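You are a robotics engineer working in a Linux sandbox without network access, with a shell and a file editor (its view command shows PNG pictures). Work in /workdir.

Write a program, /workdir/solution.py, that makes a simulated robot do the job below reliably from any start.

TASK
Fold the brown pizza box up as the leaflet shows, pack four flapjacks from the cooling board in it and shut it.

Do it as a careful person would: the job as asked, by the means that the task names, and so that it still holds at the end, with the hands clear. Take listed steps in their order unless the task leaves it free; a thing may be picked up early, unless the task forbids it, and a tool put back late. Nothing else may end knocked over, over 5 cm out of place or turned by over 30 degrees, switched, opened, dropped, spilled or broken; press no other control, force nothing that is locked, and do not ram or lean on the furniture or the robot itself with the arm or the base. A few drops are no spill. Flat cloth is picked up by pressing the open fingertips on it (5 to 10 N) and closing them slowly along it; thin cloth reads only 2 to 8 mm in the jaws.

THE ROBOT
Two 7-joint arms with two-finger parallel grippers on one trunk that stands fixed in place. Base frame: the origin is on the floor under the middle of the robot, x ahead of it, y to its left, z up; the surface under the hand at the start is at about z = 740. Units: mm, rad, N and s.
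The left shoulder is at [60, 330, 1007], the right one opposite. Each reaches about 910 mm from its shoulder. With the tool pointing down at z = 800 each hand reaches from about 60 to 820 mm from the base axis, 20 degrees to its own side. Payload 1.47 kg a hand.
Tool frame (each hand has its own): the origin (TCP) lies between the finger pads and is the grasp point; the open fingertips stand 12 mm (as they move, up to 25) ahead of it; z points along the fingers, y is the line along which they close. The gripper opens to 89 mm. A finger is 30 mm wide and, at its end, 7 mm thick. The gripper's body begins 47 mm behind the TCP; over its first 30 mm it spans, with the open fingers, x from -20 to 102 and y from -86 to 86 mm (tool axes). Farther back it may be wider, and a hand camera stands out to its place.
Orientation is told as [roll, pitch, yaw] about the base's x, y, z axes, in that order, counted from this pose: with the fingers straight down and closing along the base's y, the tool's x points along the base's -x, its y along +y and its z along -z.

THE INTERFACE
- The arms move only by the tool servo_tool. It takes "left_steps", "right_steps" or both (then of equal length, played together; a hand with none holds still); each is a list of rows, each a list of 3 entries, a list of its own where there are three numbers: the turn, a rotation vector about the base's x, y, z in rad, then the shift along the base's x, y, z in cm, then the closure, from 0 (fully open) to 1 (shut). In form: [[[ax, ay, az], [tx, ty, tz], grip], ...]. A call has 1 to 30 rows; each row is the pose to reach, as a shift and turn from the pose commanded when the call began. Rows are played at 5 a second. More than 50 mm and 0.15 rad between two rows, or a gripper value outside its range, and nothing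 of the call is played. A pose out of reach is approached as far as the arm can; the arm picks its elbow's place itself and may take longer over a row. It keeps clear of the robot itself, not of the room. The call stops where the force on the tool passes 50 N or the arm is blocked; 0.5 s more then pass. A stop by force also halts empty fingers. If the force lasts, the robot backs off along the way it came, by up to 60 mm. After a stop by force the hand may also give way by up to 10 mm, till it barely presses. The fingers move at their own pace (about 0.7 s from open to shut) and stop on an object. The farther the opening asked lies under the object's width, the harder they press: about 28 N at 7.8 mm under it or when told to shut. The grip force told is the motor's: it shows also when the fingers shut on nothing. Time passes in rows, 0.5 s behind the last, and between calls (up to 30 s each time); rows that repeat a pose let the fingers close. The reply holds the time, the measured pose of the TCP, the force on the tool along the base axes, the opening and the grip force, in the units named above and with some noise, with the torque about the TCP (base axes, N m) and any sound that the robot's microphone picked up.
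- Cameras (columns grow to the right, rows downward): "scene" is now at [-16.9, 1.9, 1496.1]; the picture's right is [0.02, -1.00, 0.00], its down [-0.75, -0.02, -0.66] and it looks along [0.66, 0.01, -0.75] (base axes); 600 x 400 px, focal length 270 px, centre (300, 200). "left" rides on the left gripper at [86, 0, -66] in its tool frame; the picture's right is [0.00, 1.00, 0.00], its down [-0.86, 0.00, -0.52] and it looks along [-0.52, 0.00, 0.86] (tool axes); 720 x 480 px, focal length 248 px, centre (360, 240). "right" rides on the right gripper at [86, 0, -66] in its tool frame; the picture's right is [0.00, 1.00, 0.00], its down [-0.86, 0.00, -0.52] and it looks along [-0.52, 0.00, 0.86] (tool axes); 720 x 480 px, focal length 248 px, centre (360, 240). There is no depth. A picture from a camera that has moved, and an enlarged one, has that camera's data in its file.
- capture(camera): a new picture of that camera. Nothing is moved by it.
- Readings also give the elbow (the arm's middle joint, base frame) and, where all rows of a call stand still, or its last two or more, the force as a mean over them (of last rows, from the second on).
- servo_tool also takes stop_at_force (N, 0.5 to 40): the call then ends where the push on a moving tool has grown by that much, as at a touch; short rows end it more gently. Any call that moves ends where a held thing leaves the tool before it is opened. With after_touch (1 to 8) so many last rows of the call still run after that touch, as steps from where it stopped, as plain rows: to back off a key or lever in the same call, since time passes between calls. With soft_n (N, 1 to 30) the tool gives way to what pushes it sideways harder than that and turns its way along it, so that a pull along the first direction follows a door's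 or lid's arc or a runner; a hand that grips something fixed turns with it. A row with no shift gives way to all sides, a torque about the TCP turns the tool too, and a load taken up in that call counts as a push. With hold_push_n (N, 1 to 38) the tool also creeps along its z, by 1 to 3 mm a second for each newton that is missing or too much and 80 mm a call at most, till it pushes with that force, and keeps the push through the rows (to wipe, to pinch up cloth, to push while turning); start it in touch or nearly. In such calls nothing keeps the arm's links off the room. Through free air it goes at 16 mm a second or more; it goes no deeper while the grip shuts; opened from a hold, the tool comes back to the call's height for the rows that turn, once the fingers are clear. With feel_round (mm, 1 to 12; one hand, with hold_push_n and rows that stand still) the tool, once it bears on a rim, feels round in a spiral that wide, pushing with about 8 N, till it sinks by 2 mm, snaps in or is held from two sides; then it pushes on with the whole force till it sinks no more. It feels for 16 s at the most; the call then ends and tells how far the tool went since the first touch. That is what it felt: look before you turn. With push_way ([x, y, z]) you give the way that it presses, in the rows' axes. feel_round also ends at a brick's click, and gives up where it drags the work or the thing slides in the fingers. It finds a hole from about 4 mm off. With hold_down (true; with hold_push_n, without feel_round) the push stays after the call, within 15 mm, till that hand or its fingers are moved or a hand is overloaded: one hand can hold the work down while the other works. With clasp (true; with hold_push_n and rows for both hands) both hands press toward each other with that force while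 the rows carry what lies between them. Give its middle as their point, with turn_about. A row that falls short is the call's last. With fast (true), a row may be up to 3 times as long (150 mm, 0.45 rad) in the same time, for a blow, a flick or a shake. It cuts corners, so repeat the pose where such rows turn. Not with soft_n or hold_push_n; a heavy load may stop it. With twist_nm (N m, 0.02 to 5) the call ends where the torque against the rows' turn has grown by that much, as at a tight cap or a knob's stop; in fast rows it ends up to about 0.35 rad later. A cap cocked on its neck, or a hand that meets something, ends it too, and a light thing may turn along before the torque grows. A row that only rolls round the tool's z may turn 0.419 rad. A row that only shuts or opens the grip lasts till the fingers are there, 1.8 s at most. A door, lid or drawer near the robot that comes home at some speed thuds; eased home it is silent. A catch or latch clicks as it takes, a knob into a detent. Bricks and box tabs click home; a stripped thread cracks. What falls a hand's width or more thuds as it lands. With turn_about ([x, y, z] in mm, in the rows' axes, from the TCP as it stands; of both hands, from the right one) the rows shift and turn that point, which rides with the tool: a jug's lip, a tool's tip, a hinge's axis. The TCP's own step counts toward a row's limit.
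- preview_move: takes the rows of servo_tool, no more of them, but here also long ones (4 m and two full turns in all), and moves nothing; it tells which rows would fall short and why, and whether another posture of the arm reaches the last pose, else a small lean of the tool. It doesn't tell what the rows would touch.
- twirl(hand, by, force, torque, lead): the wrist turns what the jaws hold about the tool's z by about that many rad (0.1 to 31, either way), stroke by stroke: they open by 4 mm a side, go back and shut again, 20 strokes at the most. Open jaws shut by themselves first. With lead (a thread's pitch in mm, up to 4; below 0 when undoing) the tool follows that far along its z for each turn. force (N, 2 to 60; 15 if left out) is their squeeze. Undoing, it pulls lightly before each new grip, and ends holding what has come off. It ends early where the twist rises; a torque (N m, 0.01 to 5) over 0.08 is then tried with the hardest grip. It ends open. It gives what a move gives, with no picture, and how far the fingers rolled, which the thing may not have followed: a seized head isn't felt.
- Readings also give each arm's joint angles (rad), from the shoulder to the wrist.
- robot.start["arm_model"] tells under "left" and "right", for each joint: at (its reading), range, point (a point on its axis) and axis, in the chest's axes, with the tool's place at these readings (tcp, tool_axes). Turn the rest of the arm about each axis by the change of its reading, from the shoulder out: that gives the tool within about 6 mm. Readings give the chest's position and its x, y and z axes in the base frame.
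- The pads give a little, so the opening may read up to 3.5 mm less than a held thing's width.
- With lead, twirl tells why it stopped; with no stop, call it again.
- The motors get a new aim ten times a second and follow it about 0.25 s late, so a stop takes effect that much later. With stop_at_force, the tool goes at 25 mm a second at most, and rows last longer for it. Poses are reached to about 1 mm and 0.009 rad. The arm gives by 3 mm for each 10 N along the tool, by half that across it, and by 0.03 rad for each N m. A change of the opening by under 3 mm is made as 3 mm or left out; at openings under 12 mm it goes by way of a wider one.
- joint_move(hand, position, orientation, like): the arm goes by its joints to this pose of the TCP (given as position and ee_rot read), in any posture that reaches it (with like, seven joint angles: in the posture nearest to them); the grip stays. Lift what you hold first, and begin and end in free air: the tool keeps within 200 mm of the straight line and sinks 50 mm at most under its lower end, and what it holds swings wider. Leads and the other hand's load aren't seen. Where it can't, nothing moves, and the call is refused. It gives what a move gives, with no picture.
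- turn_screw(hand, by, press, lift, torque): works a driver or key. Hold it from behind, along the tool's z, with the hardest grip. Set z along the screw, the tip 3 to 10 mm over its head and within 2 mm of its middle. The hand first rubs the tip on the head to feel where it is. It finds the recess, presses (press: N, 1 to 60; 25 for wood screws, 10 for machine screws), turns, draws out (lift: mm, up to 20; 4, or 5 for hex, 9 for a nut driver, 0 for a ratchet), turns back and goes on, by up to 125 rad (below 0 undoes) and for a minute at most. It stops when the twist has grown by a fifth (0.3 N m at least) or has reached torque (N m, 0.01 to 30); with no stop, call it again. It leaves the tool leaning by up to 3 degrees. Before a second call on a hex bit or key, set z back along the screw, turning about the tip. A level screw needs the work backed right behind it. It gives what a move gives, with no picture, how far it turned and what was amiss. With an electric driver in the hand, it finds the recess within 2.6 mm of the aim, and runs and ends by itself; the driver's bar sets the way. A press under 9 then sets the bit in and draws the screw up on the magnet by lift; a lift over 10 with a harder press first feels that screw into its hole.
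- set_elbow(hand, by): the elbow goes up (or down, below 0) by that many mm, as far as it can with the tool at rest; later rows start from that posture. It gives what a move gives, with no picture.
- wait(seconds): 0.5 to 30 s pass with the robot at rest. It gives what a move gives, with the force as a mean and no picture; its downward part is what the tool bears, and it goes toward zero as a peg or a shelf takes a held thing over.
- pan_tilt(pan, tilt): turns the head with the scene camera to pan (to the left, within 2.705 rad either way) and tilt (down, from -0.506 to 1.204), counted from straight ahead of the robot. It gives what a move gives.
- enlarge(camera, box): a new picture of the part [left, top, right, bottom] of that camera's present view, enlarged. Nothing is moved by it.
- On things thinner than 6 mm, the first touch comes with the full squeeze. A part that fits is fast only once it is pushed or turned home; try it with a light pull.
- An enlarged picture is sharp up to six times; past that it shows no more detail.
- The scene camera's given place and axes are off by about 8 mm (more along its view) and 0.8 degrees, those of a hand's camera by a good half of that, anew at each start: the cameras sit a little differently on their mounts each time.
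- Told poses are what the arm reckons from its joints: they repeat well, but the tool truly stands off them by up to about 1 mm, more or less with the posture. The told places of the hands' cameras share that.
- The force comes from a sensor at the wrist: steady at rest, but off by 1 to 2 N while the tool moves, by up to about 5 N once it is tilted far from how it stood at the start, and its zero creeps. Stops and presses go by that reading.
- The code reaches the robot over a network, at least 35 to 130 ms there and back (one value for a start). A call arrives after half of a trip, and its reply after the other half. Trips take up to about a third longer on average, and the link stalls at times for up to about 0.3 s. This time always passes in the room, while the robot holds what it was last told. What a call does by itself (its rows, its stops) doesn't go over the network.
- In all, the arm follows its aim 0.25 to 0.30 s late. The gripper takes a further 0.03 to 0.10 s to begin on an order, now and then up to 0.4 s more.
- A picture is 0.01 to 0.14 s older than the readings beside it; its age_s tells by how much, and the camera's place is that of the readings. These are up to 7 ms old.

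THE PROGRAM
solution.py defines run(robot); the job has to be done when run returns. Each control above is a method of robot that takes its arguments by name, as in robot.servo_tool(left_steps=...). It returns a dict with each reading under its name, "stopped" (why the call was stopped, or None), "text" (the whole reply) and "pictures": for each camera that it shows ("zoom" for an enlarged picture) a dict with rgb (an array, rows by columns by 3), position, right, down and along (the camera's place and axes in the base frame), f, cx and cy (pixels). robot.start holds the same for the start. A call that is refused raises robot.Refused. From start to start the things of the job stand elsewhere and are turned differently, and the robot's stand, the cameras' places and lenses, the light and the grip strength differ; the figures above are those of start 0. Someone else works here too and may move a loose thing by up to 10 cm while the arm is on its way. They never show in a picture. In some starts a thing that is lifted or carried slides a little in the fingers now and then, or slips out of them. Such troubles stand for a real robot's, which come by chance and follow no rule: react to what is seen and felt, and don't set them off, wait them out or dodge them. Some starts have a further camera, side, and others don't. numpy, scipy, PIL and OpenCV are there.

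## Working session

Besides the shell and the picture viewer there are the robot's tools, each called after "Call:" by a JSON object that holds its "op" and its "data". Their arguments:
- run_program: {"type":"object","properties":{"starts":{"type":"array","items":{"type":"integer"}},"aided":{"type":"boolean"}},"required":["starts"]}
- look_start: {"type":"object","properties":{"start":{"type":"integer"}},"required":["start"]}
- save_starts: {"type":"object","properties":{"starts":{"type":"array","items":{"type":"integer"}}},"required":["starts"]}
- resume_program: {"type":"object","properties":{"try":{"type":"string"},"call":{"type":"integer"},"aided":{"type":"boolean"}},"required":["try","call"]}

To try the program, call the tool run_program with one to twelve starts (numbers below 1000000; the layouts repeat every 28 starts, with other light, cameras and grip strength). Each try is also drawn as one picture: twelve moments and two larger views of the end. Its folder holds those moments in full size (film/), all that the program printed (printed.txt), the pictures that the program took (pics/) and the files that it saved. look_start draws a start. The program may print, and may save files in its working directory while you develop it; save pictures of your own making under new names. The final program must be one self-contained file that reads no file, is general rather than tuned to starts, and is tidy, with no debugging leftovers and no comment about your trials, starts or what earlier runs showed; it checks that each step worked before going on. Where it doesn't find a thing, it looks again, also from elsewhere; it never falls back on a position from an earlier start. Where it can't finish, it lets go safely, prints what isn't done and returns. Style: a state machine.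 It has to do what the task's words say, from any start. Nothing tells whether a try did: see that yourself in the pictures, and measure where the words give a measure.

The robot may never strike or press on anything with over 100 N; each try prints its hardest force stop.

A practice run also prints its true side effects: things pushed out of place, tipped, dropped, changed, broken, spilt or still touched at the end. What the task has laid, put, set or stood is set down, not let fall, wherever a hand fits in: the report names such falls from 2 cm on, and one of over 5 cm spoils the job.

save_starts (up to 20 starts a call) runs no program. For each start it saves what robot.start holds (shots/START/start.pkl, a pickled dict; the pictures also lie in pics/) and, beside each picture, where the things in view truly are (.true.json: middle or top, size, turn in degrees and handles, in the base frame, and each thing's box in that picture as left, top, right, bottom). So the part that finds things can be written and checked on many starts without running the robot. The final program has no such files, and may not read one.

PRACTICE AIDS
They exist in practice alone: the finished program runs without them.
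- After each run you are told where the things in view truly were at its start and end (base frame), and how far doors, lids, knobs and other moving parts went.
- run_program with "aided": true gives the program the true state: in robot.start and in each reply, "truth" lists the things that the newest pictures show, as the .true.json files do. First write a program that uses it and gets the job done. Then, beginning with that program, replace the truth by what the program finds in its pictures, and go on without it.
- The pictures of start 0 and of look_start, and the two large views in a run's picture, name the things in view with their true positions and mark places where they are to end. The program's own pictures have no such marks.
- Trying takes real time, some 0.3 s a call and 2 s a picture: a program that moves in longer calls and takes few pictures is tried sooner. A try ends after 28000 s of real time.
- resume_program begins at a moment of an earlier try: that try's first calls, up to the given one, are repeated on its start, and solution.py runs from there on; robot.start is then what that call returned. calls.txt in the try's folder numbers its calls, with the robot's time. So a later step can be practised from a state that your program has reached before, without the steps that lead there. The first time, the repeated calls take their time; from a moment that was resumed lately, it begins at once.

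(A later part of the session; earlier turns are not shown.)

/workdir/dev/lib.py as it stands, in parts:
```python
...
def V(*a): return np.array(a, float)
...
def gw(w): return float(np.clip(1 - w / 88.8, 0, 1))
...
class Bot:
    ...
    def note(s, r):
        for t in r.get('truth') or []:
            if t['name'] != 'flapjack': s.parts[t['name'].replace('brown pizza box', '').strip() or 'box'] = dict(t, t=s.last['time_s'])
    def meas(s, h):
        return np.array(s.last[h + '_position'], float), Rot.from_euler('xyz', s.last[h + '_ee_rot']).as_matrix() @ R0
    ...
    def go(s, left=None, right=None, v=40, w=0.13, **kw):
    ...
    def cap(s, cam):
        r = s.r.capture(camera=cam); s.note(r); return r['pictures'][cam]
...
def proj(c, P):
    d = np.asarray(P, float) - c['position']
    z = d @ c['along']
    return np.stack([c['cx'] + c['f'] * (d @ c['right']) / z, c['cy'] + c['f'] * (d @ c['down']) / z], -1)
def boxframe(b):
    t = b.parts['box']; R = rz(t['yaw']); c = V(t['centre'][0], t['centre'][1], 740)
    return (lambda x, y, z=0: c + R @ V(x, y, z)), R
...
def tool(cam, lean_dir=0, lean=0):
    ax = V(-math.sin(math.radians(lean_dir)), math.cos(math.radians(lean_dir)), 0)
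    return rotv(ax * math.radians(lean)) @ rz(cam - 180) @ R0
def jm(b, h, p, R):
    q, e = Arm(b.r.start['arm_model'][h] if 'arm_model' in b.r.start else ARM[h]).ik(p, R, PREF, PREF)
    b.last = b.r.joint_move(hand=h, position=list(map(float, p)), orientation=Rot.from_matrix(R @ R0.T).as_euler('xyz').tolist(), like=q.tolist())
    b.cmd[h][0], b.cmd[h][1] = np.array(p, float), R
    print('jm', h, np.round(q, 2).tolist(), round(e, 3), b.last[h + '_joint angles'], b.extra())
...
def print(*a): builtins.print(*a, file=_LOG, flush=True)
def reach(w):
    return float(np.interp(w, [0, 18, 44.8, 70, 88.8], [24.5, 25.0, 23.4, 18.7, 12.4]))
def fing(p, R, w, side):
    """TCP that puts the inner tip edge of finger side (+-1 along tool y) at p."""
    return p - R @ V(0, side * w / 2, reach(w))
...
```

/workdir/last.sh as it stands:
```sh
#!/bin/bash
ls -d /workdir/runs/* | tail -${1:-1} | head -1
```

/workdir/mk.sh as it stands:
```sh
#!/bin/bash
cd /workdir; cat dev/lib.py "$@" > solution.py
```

View /workdir/pics/leaf.png

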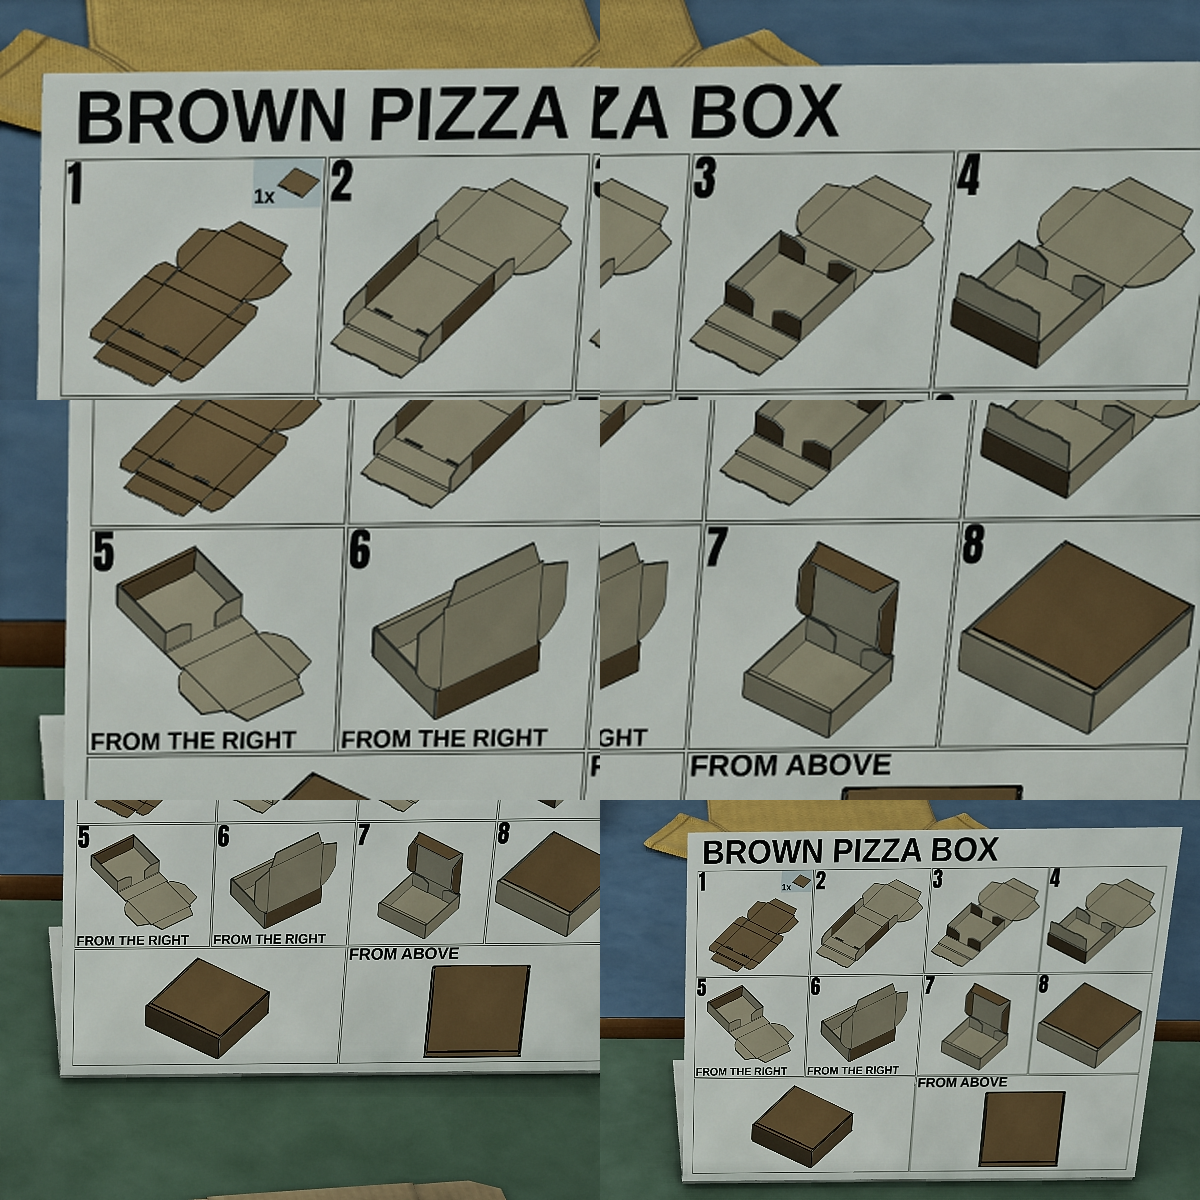

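View /workdir/runs/012_start15/film.png

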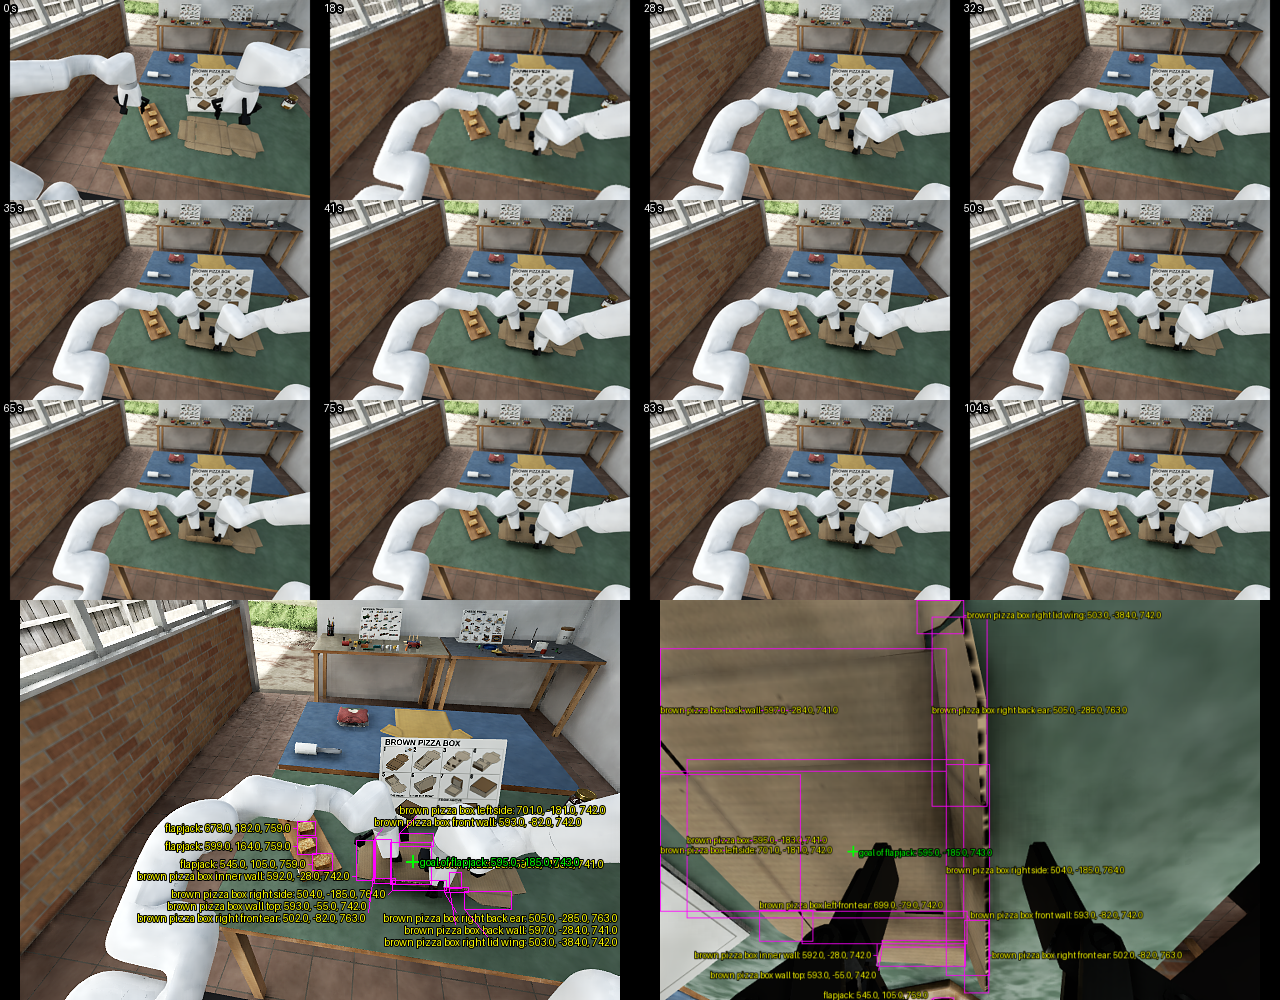

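```bash
cd /workdir; cat > dev/steps.py <<'EOF'
def rad(d): return math.radians(d)
def look(b, k=75, tag=''):
    t = b.parts['box']; c = b.scene
    u = proj(c, V(*t['centre']) + V(0, 0, 20))
    r = b.r.enlarge(camera='scene', box=[float(x) for x in (u[0] - k, u[1] - k / 1.5, u[0] + k, u[1] + k / 1.5)]); b.note(r); t = b.parts['box']
    print('   ', tag, ', '.join(f"{x['name'][16:]}={x['now']:.0f}" for x in r['truth'] if 'now' in x), '|', t['centre'], t['yaw'], t['tilt'])
    b.B, b.RB = boxframe(b)
def peek(b, cam, tag=''):
    r = b.r.capture(camera=cam); b.note(r); t = b.parts['box']
    print('   ', tag, ', '.join(f"{x['name'][16:]}={x['now']:.0f}" for x in r['truth'] if 'now' in x), '|', t['centre'], t['yaw'], t['tilt'])
    b.B, b.RB = boxframe(b)
def begin(robot):
    b = Bot(robot); b.scene = b.cap('scene'); b.B, b.RB = boxframe(b); return b
def tip(p, R, w=0): return p - R @ V(0, 0, reach(w))
def sh(b, t, h):
    o = 'left' if h == 'right' else 'right'
    p, R = b.meas(h); q = b.RB.T @ (p + R @ V(0, 0, reach(b.last[h + '_width'])) - b.B(0, 0, 0))
    print(t, 't=%.0f' % b.last['time_s'], 'tip', q, 'w', b.last[h + '_width'], 'F', b.RB.T @ b.F(h), 'other', b.RB.T @ b.F(o))
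def press(b, h, x, y, R, w, n, z=3):
    B = b.B
    b.go(**{h: [(tip(B(x, y, 70), R, w), R, gw(w)), (tip(B(x, y, z + 8), R, w), R, gw(w))]})
    b.go(**{h: [(None,)] * 8}, hold_push_n=n, hold_down=True, push_way=[0, 0, -1])
    F = b.F(h) * V(1, 1, 0)
    b.go(**{h: [(b.cmd[h][0] + F * 0.3,)] * 3}, hold_push_n=n, hold_down=True, push_way=[0, 0, -1]); sh(b, 'hold', h)
def up(b, h, dz=70):
    b.go(**{h: [(b.meas(h)[0] + V(0, 0, dz),)]})
def side(b, s):
    B, RB = b.B, b.RB
    R = RB @ tool(90, 90 - 90 * s, 4); W = 70
    sd = s * np.sign((RB.T @ R)[0, 1])
    f = lambda x, z: fing(B(s * x, 35, z), R, W, sd)
    b.go(right=[(f(137, 70), R, gw(W)), (f(137, 7), R, gw(W))])
    b.go(right=[(f(136, -5),)], v=2, stop_at_force=3)
    z0 = b.meas('right')[0][2] - f(0, 0)[2]; print('z0', z0)
    b.go(right=[(f(132, z0 - 1),), (f(118, z0 - 1),)], v=2); sh(b, 'preload', 'right')
    P = []
    for th, pre in ((5, 12), (10, 12), (15, 12), (20, 12), (25, 12), (30, 11), (40, 9), (50, 7), (60, 5)):
        t = rad(th)
        P.append((f(81.5 + (48.5 - pre) * math.cos(t) - 1.5 * math.sin(t), z0 - 1 + (48.5 - pre + 4) * math.sin(t) + 1 * min(1, th / 10)),))
    b.go(right=P[:5], v=2); sh(b, 'lift25', 'right')
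    b.go(right=P[5:], v=3); sh(b, 'lift60', 'right'); peek(b, 'right')
    P = [(f(83, z0 + 36),)]
    for th in (105, 120, 134):
        t = rad(th)
        P.append((f(81.5 + 36 * math.cos(t) + 1.5 * math.sin(t), z0 + 1.5 + 36 * math.sin(t) - 1.5 * math.cos(t)),))
    b.go(right=P + [P[-1]] * 18, v=5); sh(b, 'over', 'right'); peek(b, 'right')
    b.go(right=[(f(75, 60),), (f(90, 75),)], v=10); peek(b, 'right')
def ear(b, h, s, e, end=140):
    B, RB = b.B, b.RB
    R = RB @ tool(90 * e, 90 * e, 0)
    def f(a, r=40, z=9):
        t = rad(a); d = V(-math.sin(t), math.cos(t)); n = V(math.cos(t), math.sin(t))
        half = 13.5 * abs(n[0]) + 15 * abs(n[1]) + 1.5
        q = V(83.5, 73) + d * r + n * half
        return tip(B(s * q[0], e * q[1], z), R)
    b.go(**{h: [(f(-30, z=75), R, 1), (f(-30), R, 1)]})
    b.go(**{h: [(f(a),) for a in range(-15, 91, 15)]}, v=8); sh(b, 'ear90', h); peek(b, h)
    b.go(**{h: [(f(a),) for a in np.linspace(100, end, 4)] + [(f(end),)] * 15}, v=8); sh(b, 'ear', h); peek(b, h)
    b.go(**{h: [(f(end - 15) + V(0, 0, 5),), (f(end - 15, z=75),)]}, v=25); peek(b, h)
EOF
cat > dev/e5.py <<'EOF'
def run(robot):
    b = begin(robot)
    Rl = b.RB @ tool(-90, -90, 20)
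    jm(b, 'left', V(500, 100, 950), Rl)
    jm(b, 'right', V(500, -250, 950), b.RB @ tool(90, 0, 0))
    press(b, 'left', -15, -50, Rl, 50, 32)
    side(b, 1)
    up(b, 'left', 30)
    press(b, 'left', 15, -50, Rl, 50, 32)
    side(b, -1)
    ear(b, 'right', -1, 1)
    ear(b, 'right', 1, 1)
    b.go(left=[(b.B(0, -150, 200),)], right=[(b.B(0, 200, 200),)])
    look(b)
EOF
./mk.sh dev/steps.py dev/e5.py
```

```text
(no output)
```

Call:
{"op": "run_program", "data": {"starts": [15], "aided": true}}

```text
start 15: the program ran to its end; ended at 92 s after 46 calls; force stops 0; side effects: none; picture: runs/016_start15/film.png
truly, at the start (base frame, mm): brown pizza box middle [583.0, -182.0, 741.0], turned 177.0 degrees; flapjack middle [599.0, 164.0, 759.0], turned 126.0 degrees; brown pizza box inside top [583.0, -184.0, 743.0], turned 177.0 degrees; flapjack middle [733.0, 242.0, 759.0], turned 123.0 degrees; flapjack middle [545.0, 105.0, 759.0], turned 119.0 degrees; flapjack middle [678.0, 182.0, 759.0], turned 116.0 degrees; cooling board middle [639.0, 174.0, 745.0], turned 120.0 degrees; brown pizza box right side middle [477.0, -177.0, 741.0], turned to -0.0 degrees (shut 90.0, open 0.0); brown pizza box right back ear middle [473.0, -277.0, 741.0], turned to 0.0 degrees (shut 90.0, open 0.0); brown pizza box right front ear middle [483.0, -75.0, 741.0], turned to -0.0 degrees (shut 90.0, open 0.0); brown pizza box back wall middle [578.0, -283.0, 741.0], turned to -0.0 degrees (shut 90.0, open 0.0); brown pizza box inner wall middle [591.0, -28.0, 741.0], turned to 0.0 degrees (shut 90.0, open 0.0); brown pizza box right lid wing middle [478.0, -377.0, 741.0], turned to 0.0 degrees (shut 90.0, open 0.0); brown pizza box front wall middle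 [588.0, -82.0, 741.0], turned to -0.0 degrees (shut 90.0, open 0.0); brown pizza box wall top middle [589.0, -54.0, 741.0], turned to -0.0 degrees (shut 90.0, open 0.0); brown pizza box lid middle [573.0, -379.0, 741.0], turned to 0.0 degrees (shut 90.0, open 0.0)
truly, at the end (base frame, mm): brown pizza box middle [586.0, -175.0, 742.0], turned 177.0 degrees; flapjack middle [599.0, 164.0, 759.0], turned 126.0 degrees; brown pizza box inside top [586.0, -177.0, 743.0], turned 177.0 degrees; flapjack middle [733.0, 242.0, 759.0], turned 123.0 degrees; flapjack middle [545.0, 105.0, 759.0], turned 119.0 degrees; flapjack middle [678.0, 182.0, 759.0], turned 116.0 degrees; brown pizza box front wall middle [591.0, -75.0, 742.0], turned to 0.0 degrees (shut 90.0, open 0.0); brown pizza box wall top middle [592.0, -47.0, 742.0], turned to -0.0 degrees (shut 90.0, open 0.0); brown pizza box inner wall middle [594.0, -20.0, 742.0], turned to -0.0 degrees (shut 90.0, open 0.0); brown pizza box right front ear middle [486.0, -68.0, 743.0], turned to 0.0 degrees (shut 90.0, open 0.0); brown pizza box left front ear middle [696.0, -78.0, 745.0], turned to 0.0 degrees (shut 90.0, open 0.0); brown pizza box back wall middle [580.0, -276.0, 742.0], turned to 0.0 degrees (shut 90.0, open 0.0); brown pizza box right side middle [480.0, -170.0, 743.0], turned to 3.2 degrees (shut 90.0, open 0.0); brown pizza box lid middle [576.0, -371.0, 742.0], turned to -0.0 degrees (shut 90.0, open 0.0); brown pizza box left side middle [691.0, -181.0, 745.0], turned to 7.6 degrees (shut 90.0, open 0.0); brown pizza box right back ear middle [475.0, -270.0, 743.0], turned to 0.0 degrees (shut 90.0, open 0.0)
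truly, parts that move: brown pizza box right side turns from 90 (shut) to 0 (open) degrees: -0 at the start, -0 to 16.8 on the way, 3.2 at the end; brown pizza box right back ear turns from 90 (shut) to 0 (open) degrees: 0 at the start, 0 to 0 on the way, 0 at the end; brown pizza box right front ear turns from 90 (shut) to 0 (open) degrees: -0 at the start, -0 to -0 on the way, 0 at the end; brown pizza box back wall turns from 90 (shut) to 0 (open) degrees: -0 at the start, -0 to -0 on the way, 0 at the end; brown pizza box inner wall turns from 90 (shut) to 0 (open) degrees: 0 at the start, 0 to 0 on the way, -0 at the end; brown pizza box right lid wing turns from 90 (shut) to 0 (open) degrees: 0 at the start, 0 to 0 on the way, 0 at the end; brown pizza box front wall turns from 90 (shut) to 0 (open) degrees: -0 at the start, -0 to -0 on the way, 0 at the end; brown pizza box wall top turns from 90 (shut) to 0 (open) degrees: -0 at the start, -0 to -0 on the way, -0 at the end
```

```bash
cd /workdir; d=$(./last.sh); cat $d/log.txt; ls $d/pics
```

```text
jm left [-1.06, 0.71, 1.63, 2.09, -0.49, 0.97, 2.29] 0.0 [-1.065, 0.677, 1.62, 2.096, -0.457, 0.956, 2.271] 
jm right [-0.74, -0.09, 0.9, 2.15, 0.08, 1.05, 1.74] 0.0 [-0.679, -0.08, 0.843, 2.152, 0.065, 1.047, 1.751] 
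hold t=17 tip [-16.7 -49.6   6.4] w 52.4 F [ 5.4 -5.  30.8] other [ 0.5 -0.1  0. ]
  stopped: row 7 (right hand): the force on the tool changed by as muc
z0 0.004075679096899876
preload t=24 tip [89.7 34.6  1.7] w 73.3 F [12.2  2.6  6.8] other [ 3.9 -4.3 30.1]
lift25 t=27 tip [85.8 35.5 15.6] w 71.9 F [ 9.5  1.8 -1.6] other [ 2.4 -2.6 30.5]
lift60 t=30 tip [67.3 34.1 43.6] w 70.0 F [ 0.1  0.1 -0.2] other [ 2.6 -2.9 30.6]
     front wall=0, right side=3, wall top=-0, right back ear=0, inner wall=-0, left front ear=0, left side=0, back wall=-0, right front ear=0, right lid wing=0 | [589.0, -184.0, 741.0] 178.0 0
over t=36 tip [29.3 32.4 30.8] w 70.0 F [ 0.3 -0.3  0. ] other [ 2.8 -2.8 30.7]
     front wall=0, wall top=-0, back wall=-0, right side=3, inner wall=-0, left front ear=0, left side=0, right back ear=0, right front ear=0, left back ear=0 | [589.0, -184.0, 741.0] 178.0 0
     front wall=0, wall top=-0, inner wall=-0, left front ear=0, right side=3, left side=0, right back ear=0, right front ear=0, back wall=-0, left back ear=0 | [589.0, -184.0, 741.0] 178.0 0
  stopped: row 1 (left hand): the held thing left the tool; the comman
hold t=45 tip [ 13.3 -48.6   6.3] w 52.4 F [ 3.9 -4.4 29.5] other [-0.   0.2 -0.2]
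  stopped: row 6 (right hand): the force on the tool changed by as muc
z0 -0.1959243209031456
preload t=52 tip [-89.1  37.9   4.4] w 72.4 F [-10.3   0.7  -0.5] other [ 5.2 -4.1 30.9]
lift25 t=55 tip [-84.   38.6  21.7] w 71.9 F [-9.1  1.9 -0.4] other [ 5.4 -3.7 30.8]
lift60 t=58 tip [-67.   34.9  43.2] w 70.0 F [0.6 0.2 0.3] other [ 5.3 -3.7 30.9]
     front wall=0, left side=8, wall top=-0, left back ear=0, inner wall=-0, right front ear=0, right side=3, back wall=0, left front ear=0, left lid wing=0 | [586.0, -185.0, 741.0] 177.0 0
over t=64 tip [-26.7  34.   30.4] w 70.0 F [ 0.4  0.1 -0.2] other [ 5.1 -3.1 30.1]
     front wall=0, wall top=-0, back wall=0, left side=8, inner wall=-0, right front ear=0, left back ear=0, right side=3, left front ear=0, right back ear=0 | [587.0, -185.0, 741.0] 177.0 0
     front wall=0, wall top=-0, inner wall=-0, left side=8, right front ear=0, right side=3, left back ear=0, left front ear=0, back wall=0, right back ear=0 | [587.0, -185.0, 741.0] 177.0 0
ear90 t=72 tip [-43.4  89.4   8.6] w 0.0 F [ 0.3  0.1 -0.2] other [ 5.3 -3.9 31.7]
     front wall=0, back wall=0, left back ear=-0, wall top=-0, inner wall=-0, right front ear=0, right side=3, left side=8, lid=-0, left lid wing=0 | [587.0, -185.0, 741.0] 177.0 0
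ear t=76 tip [-41.2  56.3   8.4] w 0.0 F [0.3 0.  0.3] other [ 4.8 -3.4 31.4]
     front wall=0, back wall=0, wall top=-0, left back ear=-0, left side=8, inner wall=-0, right front ear=0, right side=3, left front ear=0, lid=-0 | [587.0, -185.0, 741.0] 177.0 0
     front wall=0, wall top=-0, inner wall=-0, right front ear=0, back wall=0, right side=3, left back ear=-0, left front ear=0, left side=8, lid=-0 | [587.0, -185.0, 741.0] 177.0 0
ear90 t=84 tip [43.5 89.5  9. ] w 0.0 F [ 0.4  0.2 -0.1] other [ 5.8 -3.8 32. ]
     front wall=0, back wall=0, right back ear=0, wall top=-0, inner wall=-0, right front ear=0, right side=3, lid=-0, right lid wing=0, left front ear=0 | [587.0, -185.0, 741.0] 177.0 0
ear t=89 tip [41.2 56.8  8.3] w 0.0 F [0.1 0.3 0.2] other [ 5.4 -3.5 31.7]
     front wall=0, back wall=0, wall top=-0, right back ear=0, right side=3, inner wall=-0, right front ear=0, left front ear=0, left side=8, lid=-0 | [587.0, -185.0, 741.0] 177.0 0
     front wall=0, wall top=-0, inner wall=-0, right front ear=0, back wall=0, right side=3, right back ear=0, left front ear=0, left side=8, lid=-0 | [587.0, -185.0, 741.0] 177.0 0
  stopped: row 3 (left hand): the held thing left the tool; the comman
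     front wall=0, wall top=-0, inner wall=-0, right front ear=0, left front ear=0, back wall=0, right side=3, lid=-0, left side=8, right back ear=0 | [586.0, -175.0, 742.0] 177.0 0
000_left.json
000_left.png
000_right.json
000_right.png
000_scene.json
000_scene.png
000_side.json
000_side.png
001_scene.json
001_scene.png
017_right.json
017_right.png
020_right.json
020_right.png
022_right.json
022_right.png
035_right.json
035_right.png
038_right.json
038_right.png
040_right.json
040_right.png
044_right.json
044_right.png
047_right.json
047_right.png
049_right.json
049_right.png
053_right.json
053_right.png
056_right.json
056_right.png
058_right.json
058_right.png
060_zoom.json
060_zoom.png
```

```bash
cd /workdir; cat runs/016_start15/calls.txt | head -12; cat >> dev/steps.py <<'EOF'
def lift(b, h, f, n, L, z0, force, angles, v=3):
    """f(u,z): TCP for pad edge at distance u from crease; n outward unit vector (world). returns u of the edge"""
    u = L - 8
    b.go(**{h: [(f(L + 4, z0 - 0.7),), (f(u, z0 - 0.7),)] + [(None,)]}, v=3)
    for k in range(3):
        F = b.F(h) @ n
        if F > force - 1.5: break
        u -= min(6, (force - F) / 1.1)
        b.go(**{h: [(f(u, z0 - 0.7),)] * 2}, v=3)
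    sh(b, 'preload u=%.1f' % u, h)
    return u
def side2(b, s, force, stages):
    B, RB = b.B, b.RB
    R = RB @ tool(90, 90 - 90 * s, 3); W = 70
    sd = s * np.sign((RB.T @ R)[0, 1]); n = RB @ V(s, 0, 0)
    f = lambda u, z: fing(B(s * (81.5 + u), 35, z), R, W, sd)
    b.go(right=[(f(56, 70), R, gw(W)), (f(56, 7), R, gw(W))])
    b.go(right=[(f(56, -5),)], v=2, stop_at_force=3)
    z0 = b.meas('right')[0][2] - f(0, 0)[2]; print('z0', z0)
    for top in stages:
        u = lift(b, 'right', f, n, 48.5, z0, force, None)
        P = [(f(u * math.cos(rad(t)), z0 + u * math.sin(rad(t))),) for t in np.arange(8, top + 1, 8)]
        b.go(right=P + [P[-1]], v=6); sh(b, 'lift%d' % top, 'right'); peek(b, 'right')
        b.go(right=[(f(56, z0 + u * math.sin(rad(top))),), (f(56, z0 + 1),)], v=10); peek(b, 'right')
EOF
cat > dev/e6.py <<'EOF'
def run(robot):
    b = begin(robot)
    side2(b, 1, 16, [24, 48])
    Rl = b.RB @ tool(-90, -90, 20)
    up(b, 'right'); up(b, 'left', 10); up(b, 'left', 20)
    press(b, 'left', 15, -50, Rl, 50, 36)
    side2(b, -1, 12, [16, 48])
EOF
./mk.sh dev/steps.py dev/e6.py
```

```text
1 0.1 s capture
2 6.2 s joint_move
3 11.7 s joint_move
4 14.1 s servo_tool
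5 16.2 s servo_tool
6 17.4 s servo_tool
7 19.3 s servo_tool
8 21.2 s servo_tool
9 24.3 s servo_tool
10 27.3 s servo_tool
11 30.2 s servo_tool
12 30.2 s capture
```

Call:
{"op": "resume_program", "data": {"try": "016_start15", "call": 6, "aided": true}}

```text
start 15: the program ran to its end; ended at 65 s after 38 calls; force stops 0; side effects: bake box is still touched; picture: runs/017_start15/film.png
truly, at the start (base frame, mm): brown pizza box middle [583.0, -182.0, 741.0], turned 177.0 degrees; flapjack middle [599.0, 164.0, 759.0], turned 126.0 degrees; brown pizza box inside top [583.0, -184.0, 743.0], turned 177.0 degrees; flapjack middle [733.0, 242.0, 759.0], turned 123.0 degrees; flapjack middle [545.0, 105.0, 759.0], turned 119.0 degrees; flapjack middle [678.0, 182.0, 759.0], turned 116.0 degrees; cooling board middle [639.0, 174.0, 745.0], turned 120.0 degrees; brown pizza box right side middle [477.0, -177.0, 741.0], turned to -0.0 degrees (shut 90.0, open 0.0); brown pizza box right back ear middle [473.0, -277.0, 741.0], turned to 0.0 degrees (shut 90.0, open 0.0); brown pizza box right front ear middle [483.0, -75.0, 741.0], turned to -0.0 degrees (shut 90.0, open 0.0); brown pizza box back wall middle [578.0, -283.0, 741.0], turned to -0.0 degrees (shut 90.0, open 0.0); brown pizza box inner wall middle [591.0, -28.0, 741.0], turned to 0.0 degrees (shut 90.0, open 0.0); brown pizza box right lid wing middle [478.0, -377.0, 741.0], turned to 0.0 degrees (shut 90.0, open 0.0); brown pizza box front wall middle [588.0, -82.0, 741.0], turned to -0.0 degrees (shut 90.0, open 0.0); brown pizza box wall top middle [589.0, -54.0, 741.0], turned to -0.0 degrees (shut 90.0, open 0.0); brown pizza box lid middle [573.0, -379.0, 741.0], turned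 to 0.0 degrees (shut 90.0, open 0.0)
truly, at the end (base frame, mm): brown pizza box middle [591.0, -186.0, 741.0], turned 178.0 degrees; flapjack middle [599.0, 164.0, 759.0], turned 126.0 degrees; brown pizza box inside top [591.0, -188.0, 743.0], turned 178.0 degrees; flapjack middle [733.0, 242.0, 759.0], turned 123.0 degrees; flapjack middle [545.0, 105.0, 759.0], turned 119.0 degrees; flapjack middle [678.0, 182.0, 759.0], turned 116.0 degrees; brown pizza box left side middle [696.0, -191.0, 748.0], turned to 15.5 degrees (shut 90.0, open 0.0); brown pizza box front wall middle [595.0, -86.0, 742.0], turned to 0.0 degrees (shut 90.0, open 0.0); brown pizza box left back ear middle [691.0, -291.0, 748.0], turned to 0.0 degrees (shut 90.0, open 0.0); brown pizza box wall top middle [596.0, -58.0, 742.0], turned to -0.0 degrees (shut 90.0, open 0.0); brown pizza box inner wall middle [598.0, -31.0, 742.0], turned to -0.0 degrees (shut 90.0, open 0.0); brown pizza box right front ear middle [490.0, -79.0, 742.0], turned to 0.0 degrees (shut 90.0, open 0.0); brown pizza box right side middle [485.0, -182.0, 742.0], turned to 0.3 degrees (shut 90.0, open 0.0); brown pizza box left front ear middle [700.0, -88.0, 748.0], turned to 0.0 degrees (shut 90.0, open 0.0); brown pizza box back wall middle [587.0, -287.0, 741.0], turned to 0.0 degrees (shut 90.0, open 0.0); brown pizza box left lid wing middle [678.0, -389.0, 742.0], turned to 0.0 degrees (shut 90.0, open 0.0)
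truly, parts that move: brown pizza box right side turns from 90 (shut) to 0 (open) degrees: -0 at the start, -0 to 0.3 on the way, 0.3 at the end; brown pizza box right back ear turns from 90 (shut) to 0 (open) degrees: 0 at the start, 0 to 0 on the way, 0 at the end; brown pizza box right front ear turns from 90 (shut) to 0 (open) degrees: -0 at the start, -0 to -0 on the way, 0 at the end; brown pizza box back wall turns from 90 (shut) to 0 (open) degrees: -0 at the start, -0 to -0 on the way, 0 at the end; brown pizza box inner wall turns from 90 (shut) to 0 (open) degrees: 0 at the start, 0 to 0 on the way, -0 at the end; brown pizza box right lid wing turns from 90 (shut) to 0 (open) degrees: 0 at the start, 0 to 0 on the way, 0 at the end; brown pizza box front wall turns from 90 (shut) to 0 (open) degrees: -0 at the start, -0 to -0 on the way, 0 at the end; brown pizza box wall top turns from 90 (shut) to 0 (open) degrees: -0 at the start, -0 to -0 on the way, -0 at the end
```

```bash
cd /workdir; d=$(./last.sh); cut -c1-220 $d/log.txt
```

```text
  stopped: row 6 (right hand): the force on the tool changed by as muc
z0 0.2938692315864273
preload u=29.9 t=26 tip [85.1 36.   1. ] w 72.8 F [15.8  3.6  8. ] other [ 1.  -2.6 30.3]
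  stopped: row 4 (right hand): the held thing left the tool; the comma
lift24 t=28 tip [82.1 36.6  8.2] w 68.9 F [0.1 0.3 0.2] other [ 0.6 -2.5 30.9]
     right side=0, front wall=0, right back ear=0, wall top=-0, inner wall=-0, left front ear=0, left side=0, back wall=-0, right front ear=0, right lid wing=0 | [594.0, -184.0, 741.0] 179.0 0
     right side=0, front wall=0, right back ear=0, wall top=-0, inner wall=-0, left front ear=0, left side=0, right front ear=0, back wall=-0, right lid wing=0 | [594.0, -184.0, 741.0] 179.0 0
preload u=25.9 t=36 tip [93.4 30.8  1.1] w 72.4 F [15.4  2.   6.1] other [-0.6 -2.6 30.7]
  stopped: row 4 (right hand): the held thing left the tool; the comma
lift48 t=37 tip [91.2 31.9  6.9] w 68.9 F [ 0.2 -0.1  0.1] other [-1.5 -2.2 30.3]
     right side=0, front wall=0, right back ear=0, wall top=-0, inner wall=-0, left front ear=0, left side=0, back wall=0, right front ear=0, right lid wing=0 | [596.0, -184.0, 741.0] 179.0 0
     right side=0, front wall=0, right back ear=0, wall top=-0, inner wall=-0, left front ear=0, left side=0, right front ear=0, back wall=0, right lid wing=0 | [596.0, -184.0, 741.0] 179.0 0
  stopped: row 3 (left hand): the held thing left the tool; the comman
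hold t=48 tip [ 18.2 -51.1   5.6] w 53.2 F [ 6.8 -6.8 34.4] other [ 0.3  0.  -0.1]
  stopped: row 6 (right hand): the force on the tool changed by as muc
z0 -0.4061307684135045
preload u=36.4 t=55 tip [-88.6  38.9   3.8] w 70.8 F [-10.6   1.7  -0.2] other [ 7.1 -5.6 34.4]
lift16 t=56 tip [-87.   39.1  12.4] w 70.8 F [-11.3   3.   -1. ] other [ 7.2 -5.4 34.4]
     left side=14, front wall=0, left back ear=0, wall top=-0, inner wall=-0, right front ear=0, right side=0, back wall=-0, left front ear=0, left lid wing=0 | [592.0, -185.0, 741.0] 179.0 0
     left side=-0, front wall=0, left back ear=0, wall top=-0, inner wall=-0, right front ear=0, right side=0, back wall=-0, left front ear=0, left lid wing=0 | [592.0, -185.0, 741.0] 179.0 0
preload u=35.5 t=61 tip [-91.2  36.5   3.3] w 70.8 F [-10.5   0.1   0. ] other [ 6.7 -3.5 33.7]
lift48 t=63 tip [-79.4  37.   31.1] w 70.8 F [-9.4  1.8  2.3] other [ 6.8 -4.1 35. ]
     left side=40, front wall=0, left back ear=0, wall top=-0, inner wall=-0, right front ear=0, right side=0, back wall=0, left front ear=0, left lid wing=0 | [591.0, -186.0, 741.0] 178.0 0
     left side=16, front wall=0, left back ear=0, wall top=-0, inner wall=-0, right front ear=0, right side=0, left front ear=0, back wall=0, left lid wing=0 | [591.0, -186.0, 741.0] 178.0 0
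```

```bash
cd /workdir; cat >> dev/steps.py <<'EOF'
def release(b, h, dz=40):
    w = b.last[h + '_width']
    b.go(**{h: [(b.meas(h)[0] + V(0, 0, dz), None, gw(w + 6) if w > 5 else 1)]}, v=15)
def edgelift(b, h, f, n, L, force=12, top=50, z0=None):
    """f(u,z): TCP for the pad's lower edge at u from the crease. Returns (z0, shift of the edge from nominal)."""
    b.go(**{h: [(f(L + 8, 70), f.R, 0), (f(L + 8, 6), f.R, 0)]})
    b.go(**{h: [(f(L + 8, -5),)]}, v=2, stop_at_force=3)
    z0 = b.meas(h)[0][2] - f(0, 0)[2]; print('z0', z0)
    F0 = b.F(h)
    u = L - 8
    b.go(**{h: [(f(L + 4, z0 - 0.5),), (f(u, z0 - 0.5),), (f(u, z0 + 3),), (None,)]}, v=4)
    for k in range(3):
        F = (b.F(h) - F0) @ n; sh(b, 'preload u=%.1f' % u, h)
        if F > force - 1.5: break
        u -= min(6, (force - F) / 1.1)
        b.go(**{h: [(f(u, z0 + 3),)] * 2}, v=3)
    pre = L - u
    P = []
    for t in np.arange(10, top + 1, 10):
        k = np.interp(t, [30, 60], [1, 0.6]); t = rad(t)
        P.append((f((L - pre * k) * math.cos(t), z0 + (L - pre * k) * math.sin(t)),))
    b.go(**{h: P + [P[-1]]}, v=5); sh(b, 'lifted', h)
    return z0
def side(b, s):
    B, RB = b.B, b.RB
    R = RB @ tool(90, 90 - 90 * s, 3); W = 88.8
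    sd = s * np.sign((RB.T @ R)[0, 1]); n = RB @ V(s, 0, 0)
    f = lambda u, z: fing(B(s * (81.5 + u), 35, z), R, W, sd); f.R = R
    z0 = edgelift(b, 'right', f, n, 48.5)
    peek(b, 'right'); B, RB = b.B, b.RB
    P = [(f(14, z0 + 35),), (f(1.5, z0 + 36),)]
    for th in (105, 120, 134):
        t = rad(th)
        P.append((f(36 * math.cos(t) + 1.5 * math.sin(t), z0 + 1.5 + 36 * math.sin(t) - 1.5 * math.cos(t)),))
    b.go(right=P + [P[-1]] * 18, v=6); sh(b, 'over', 'right'); peek(b, 'right')
    b.go(right=[(f(-5, 60),), (f(10, 75),)], v=15); peek(b, 'right')
EOF
cat > dev/e6.py <<'EOF'
def run(robot):
    b = begin(robot)
    side(b, 1)
    Rl = b.RB @ tool(-90, -90, 20)
    release(b, 'left')
    press(b, 'left', 15, -50, Rl, 50, 36)
    peek(b, 'right')
    side(b, -1)
    ear(b, 'right', -1, 1)
    ear(b, 'right', 1, 1)
    release(b, 'left')
    b.go(left=[(b.B(0, -150, 200),)], right=[(b.B(0, 200, 200),)])
    look(b)
EOF
./mk.sh dev/steps.py dev/e6.py
```

```text
(no output)
```

Call:
{"op": "resume_program", "data": {"try": "016_start15", "call": 6, "aided": true}}

```text
start 15: the program ran to its end; ended at 89 s after 45 calls; force stops 0; side effects: none; picture: runs/018_start15/film.png
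truly, at the start (base frame, mm): brown pizza box middle [583.0, -182.0, 741.0], turned 177.0 degrees; flapjack middle [599.0, 164.0, 759.0], turned 126.0 degrees; brown pizza box inside top [583.0, -184.0, 743.0], turned 177.0 degrees; flapjack middle [733.0, 242.0, 759.0], turned 123.0 degrees; flapjack middle [545.0, 105.0, 759.0], turned 119.0 degrees; flapjack middle [678.0, 182.0, 759.0], turned 116.0 degrees; cooling board middle [639.0, 174.0, 745.0], turned 120.0 degrees; brown pizza box right side middle [477.0, -177.0, 741.0], turned to -0.0 degrees (shut 90.0, open 0.0); brown pizza box right back ear middle [473.0, -277.0, 741.0], turned to 0.0 degrees (shut 90.0, open 0.0); brown pizza box right front ear middle [483.0, -75.0, 741.0], turned to -0.0 degrees (shut 90.0, open 0.0); brown pizza box back wall middle [578.0, -283.0, 741.0], turned to -0.0 degrees (shut 90.0, open 0.0); brown pizza box inner wall middle [591.0, -28.0, 741.0], turned to 0.0 degrees (shut 90.0, open 0.0); brown pizza box right lid wing middle [478.0, -377.0, 741.0], turned to 0.0 degrees (shut 90.0, open 0.0); brown pizza box front wall middle [588.0, -82.0, 741.0], turned to -0.0 degrees (shut 90.0, open 0.0); brown pizza box wall top middle [589.0, -54.0, 741.0], turned to -0.0 degrees (shut 90.0, open 0.0); brown pizza box lid middle [573.0, -379.0, 741.0], turned to 0.0 degrees (shut 90.0, open 0.0)
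truly, at the end (base frame, mm): brown pizza box middle [594.0, -183.0, 742.0], turned 179.0 degrees; flapjack middle [599.0, 164.0, 759.0], turned 126.0 degrees; brown pizza box inside top [594.0, -185.0, 743.0], turned 179.0 degrees; flapjack middle [733.0, 242.0, 759.0], turned 123.0 degrees; flapjack middle [545.0, 105.0, 759.0], turned 119.0 degrees; flapjack middle [678.0, 182.0, 759.0], turned 116.0 degrees; brown pizza box inner wall middle [595.0, -28.0, 742.0], turned to -0.0 degrees (shut 90.0, open 0.0); brown pizza box wall top middle [595.0, -55.0, 742.0], turned to -0.0 degrees (shut 90.0, open 0.0); brown pizza box front wall middle [595.0, -82.0, 742.0], turned to 0.0 degrees (shut 90.0, open 0.0); brown pizza box right front ear middle [503.0, -80.0, 763.0], turned to 0.0 degrees (shut 90.0, open 0.0); brown pizza box lid middle [591.0, -379.0, 741.0], turned to 0.0 degrees (shut 90.0, open 0.0); brown pizza box left front ear middle [700.0, -82.0, 746.0], turned to 0.0 degrees (shut 90.0, open 0.0); brown pizza box lid flap middle [590.0, -470.0, 742.0], turned to 0.0 degrees (shut 90.0, open 0.0); brown pizza box right back ear middle [524.0, -263.0, 775.0], turned to 73.5 degrees (shut 90.0, open 0.0); brown pizza box left lid wing middle [687.0, -384.0, 742.0], turned to 0.0 degrees (shut 90.0, open 0.0); brown pizza box right lid wing middle [496.0, -381.0, 742.0], turned to 0.0 degrees (shut 90.0, open 0.0)
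truly, parts that move: brown pizza box right side turns from 90 (shut) to 0 (open) degrees: -0 at the start, -0 to 129.9 on the way, 63.5 at the end; brown pizza box right back ear turns from 90 (shut) to 0 (open) degrees: 0 at the start, 0 to 131.3 on the way, 73.5 at the end; brown pizza box right front ear turns from 90 (shut) to 0 (open) degrees: -0 at the start, -0 to -0 on the way, 0 at the end; brown pizza box back wall turns from 90 (shut) to 0 (open) degrees: -0 at the start, -0 to -0 on the way, -0 at the end; brown pizza box inner wall turns from 90 (shut) to 0 (open) degrees: 0 at the start, 0 to 0 on the way, -0 at the end; brown pizza box right lid wing turns from 90 (shut) to 0 (open) degrees: 0 at the start, 0 to 0 on the way, 0 at the end; brown pizza box front wall turns from 90 (shut) to 0 (open) degrees: -0 at the start, -0 to -0 on the way, 0 at the end; brown pizza box wall top turns from 90 (shut) to 0 (open) degrees: -0 at the start, -0 to -0 on the way, -0 at the end
```

```bash
cd /workdir; d=$(./last.sh); cat > lg.sh <<'EOF'
#!/bin/bash
d=${1:-$(/workdir/last.sh)}
sed -E 's/[a-z ]+=-?0(, | )//g' $d/log.txt | cut -c1-220
EOF
chmod +x lg.sh; ./lg.sh; ls $d/pics/*zoom.png
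```

```text
  stopped: row 5 (right hand): the force on the tool changed by as muc
z0 -0.3067226881433953
preload u=40.5 t=23 tip [82.2 35.7  2.1] w 89.1 F [7.9 1.6 0. ] other [ 4.  -4.2 30.5]
preload u=36.4 t=25 tip [80.1 36.4  1.8] w 89.1 F [10.7  3.3  0.3] other [ 1.7 -2.6 29.5]
preload u=34.9 t=26 tip [78.4 36.7  1.9] w 89.1 F [10.5  3.8  0.3] other [ 1.8 -3.  30.1]
lifted t=29 tip [66.8 36.8 27.9] w 89.1 F [9.2 3.7 1.8] other [ 0.9 -3.5 31.5]
     right side=34,| [593.0, -184.0, 741.0] 179.0 0
over t=37 tip [13.4 36.5 30.9] w 88.9 F [ 1.9 -0.6  2.1] other [-0.5 -2.8 31. ]
right side=130,| [595.0, -184.0, 741.0] 179.0 0
right side=74,| [595.0, -184.0, 741.0] 179.0 0
hold t=45 tip [ 15.5 -51.4   6.2] w 52.8 F [ 5.  -5.2 35.3] other [ 0.1 -0.1 -0.2]
right side=74,| [596.0, -186.0, 741.0] 179.0 0
  stopped: row 6 (right hand): the force on the tool changed by as muc
z0 -0.7067226881433726
preload u=40.5 t=51 tip [-81.9  38.4   5.4] w 89.1 F [-10.3   2.2  -1. ] other [ 4.6 -4.4 35.2]
lifted t=54 tip [-63.9  35.9  33.5] w 88.9 F [ 0.4  0.1 -0.1] other [ 4.2 -4.  34.7]
left side=15,right side=74,| [595.0, -187.0, 741.0] 178.0 0
over t=60 tip [-12.4  36.2  29.7] w 88.9 F [ 0.2 -0.1  0.4] other [ 4.  -3.6 34.4]
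right side=74,left side=15,| [595.0, -187.0, 741.0] 178.0 0
right side=74,left side=15,| [595.0, -187.0, 741.0] 178.0 0
ear90 t=68 tip [-42.6  89.8   8.2] w 0.0 F [ 0.5  0.3 -0.1] other [ 3.5 -2.7 34. ]
left back ear=-1,right side=74,left side=11,| [595.0, -187.0, 741.0] 178.0 0
ear t=73 tip [-40.4  56.6   7.8] w 0.0 F [0.5 0.  0.2] other [ 3.8 -3.  34.3]
left back ear=-1,left side=11, right side=74,| [595.0, -187.0, 741.0] 179.0 0
right side=74,left back ear=-1,left side=11,| [595.0, -187.0, 741.0] 179.0 0
ear90 t=80 tip [43.7 89.9  8.4] w 0.0 F [0.8 1.2 0.3] other [ 3.2 -3.  34.3]
     right back ear=90,right side=86,left side=11 | [595.0, -187.0, 741.0] 179.0 0
ear t=85 tip [42.  56.6  8.7] w 0.0 F [-0.   0.4  0.1] other [ 3.3 -3.4 34.4]
     right back ear=131,right side=71,left side=11,left back ear=-1 | [595.0, -187.0, 741.0] 179.0 0
right back ear=74,right side=64,left side=11,| [595.0, -187.0, 741.0] 179.0 0
right back ear=74,| [594.0, -183.0, 742.0] 179.0 0
/workdir/runs/018_start15/pics/066_zoom.png
```

```bash
cd /workdir; cat >> dev/steps.py <<'EOF'
def edgelift(b, h, f, n, L, force=12):
    """f(u,z): TCP for the pad's lower edge at u from the crease."""
    b.go(**{h: [(f(L + 8, 70), f.R, 0), (f(L + 8, 6), f.R, 0)]})
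    b.go(**{h: [(f(L + 8, -5),)]}, v=2, stop_at_force=3)
    z0 = b.meas(h)[0][2] - f(0, 0)[2]; print('z0', z0)
    F0 = b.F(h)
    u = L - 10
    b.go(**{h: [(f(L + 4, z0 - 0.5),), (f(u, z0 - 0.5),), (f(u, z0 + 3),), (None,)]}, v=4)
    F = (b.F(h) - F0) @ n; sh(b, 'preload u=%.1f' % u, h)
    u -= np.clip((force - F) / 1.1, -2, 6)
    pre = L - u
    P = [(f(u, z0 + 3),)] + [(f(u * math.cos(rad(t)), z0 + u * math.sin(rad(t))),) for t in (10, 20, 30, 38)]
    b.go(**{h: P + [P[-1]] * 4}, v=5); sh(b, 'cracked', h)
    b.go(**{h: [(f(L + 6, z0 + 20),), (f(L + 6, z0 + 1.5),)]}, v=12); peek(b, h)
    P = [(f(L - pre + 4, z0 + 2),)] + [(f(L * math.cos(rad(t)) - pre + 4, z0 + 2 + L * (math.sin(rad(t)) - 0.17)),) for t in (20, 30, 40, 50)]
    b.go(**{h: P + [P[-1]]}, v=6); sh(b, 'lifted', h)
    return z0
def side(b, s):
    B, RB = b.B, b.RB
    R = RB @ tool(90, 90 - 90 * s, 3); W = 88.8
    sd = s * np.sign((RB.T @ R)[0, 1]); n = RB @ V(s, 0, 0)
    f = lambda u, z: fing(B(s * (81.5 + u), 35, z), R, W, sd); f.R = R
    z0 = edgelift(b, 'right', f, n, 48.5)
    peek(b, 'right'); B, RB = b.B, b.RB
    P = [(f(14, z0 + 33),), (f(1.5, z0 + 35),)]
    for th in (105, 120, 138):
        t = rad(th)
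        P.append((f(36 * math.cos(t) + 1.5 * math.sin(t), z0 + 1.5 + 36 * math.sin(t) - 1.5 * math.cos(t)),))
    b.go(right=P + [P[-1]] * 18, v=6); sh(b, 'over', 'right'); peek(b, 'right')
    b.go(right=[(f(-5, 60),), (f(10, 75),)], v=15); peek(b, 'right')
def ear(b, h, s, e, end=140):
    B, RB = b.B, b.RB
    R = RB @ tool(90 * e, 90 * e, 0)
    def f(a, r=40, z=9, gap=0):
        t = rad(a); d = V(-math.sin(t), math.cos(t)); n = V(math.cos(t), math.sin(t))
        half = 13.5 * abs(n[0]) + 15 * abs(n[1]) + 1.5 + gap
        q = V(83.5, 73) + d * r + n * half
        return tip(B(s * q[0], e * q[1], z), R)
    b.go(**{h: [(f(-35, z=75), R, 1), (f(-35), R, 1)]})
    b.go(**{h: [(f(a),) for a in np.linspace(-15, end, 11)] + [(f(end),)] * 15}, v=14); sh(b, 'ear', h); peek(b, h)
    b.go(**{h: [(f(a),) for a in (end - 20, end - 40, 80, 60)] + [(f(60, z=85),)]}, v=25); peek(b, h)
EOF
cat > dev/e6.py <<'EOF'
def run(robot):
    b = begin(robot)
    side(b, 1)
    Rl = b.RB @ tool(-90, -90, 20)
    release(b, 'left')
    press(b, 'left', 15, -50, Rl, 50, 36)
    peek(b, 'right')
    side(b, -1)
    ear(b, 'right', -1, 1)
    ear(b, 'right', 1, 1)
    release(b, 'left', 80)
    b.go(left=[(b.B(0, -150, 130), b.RB @ tool(-90))])
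    press(b, 'right', 0, 30, b.RB @ tool(90, 90, 20), 50, 20)
    peek(b, 'left')
    ear(b, 'left', -1, -1)
    ear(b, 'left', 1, -1)
    b.go(left=[(b.B(0, -200, 200),)])
    look(b)
EOF
./mk.sh dev/steps.py dev/e6.py
```

```text
(no output)
```

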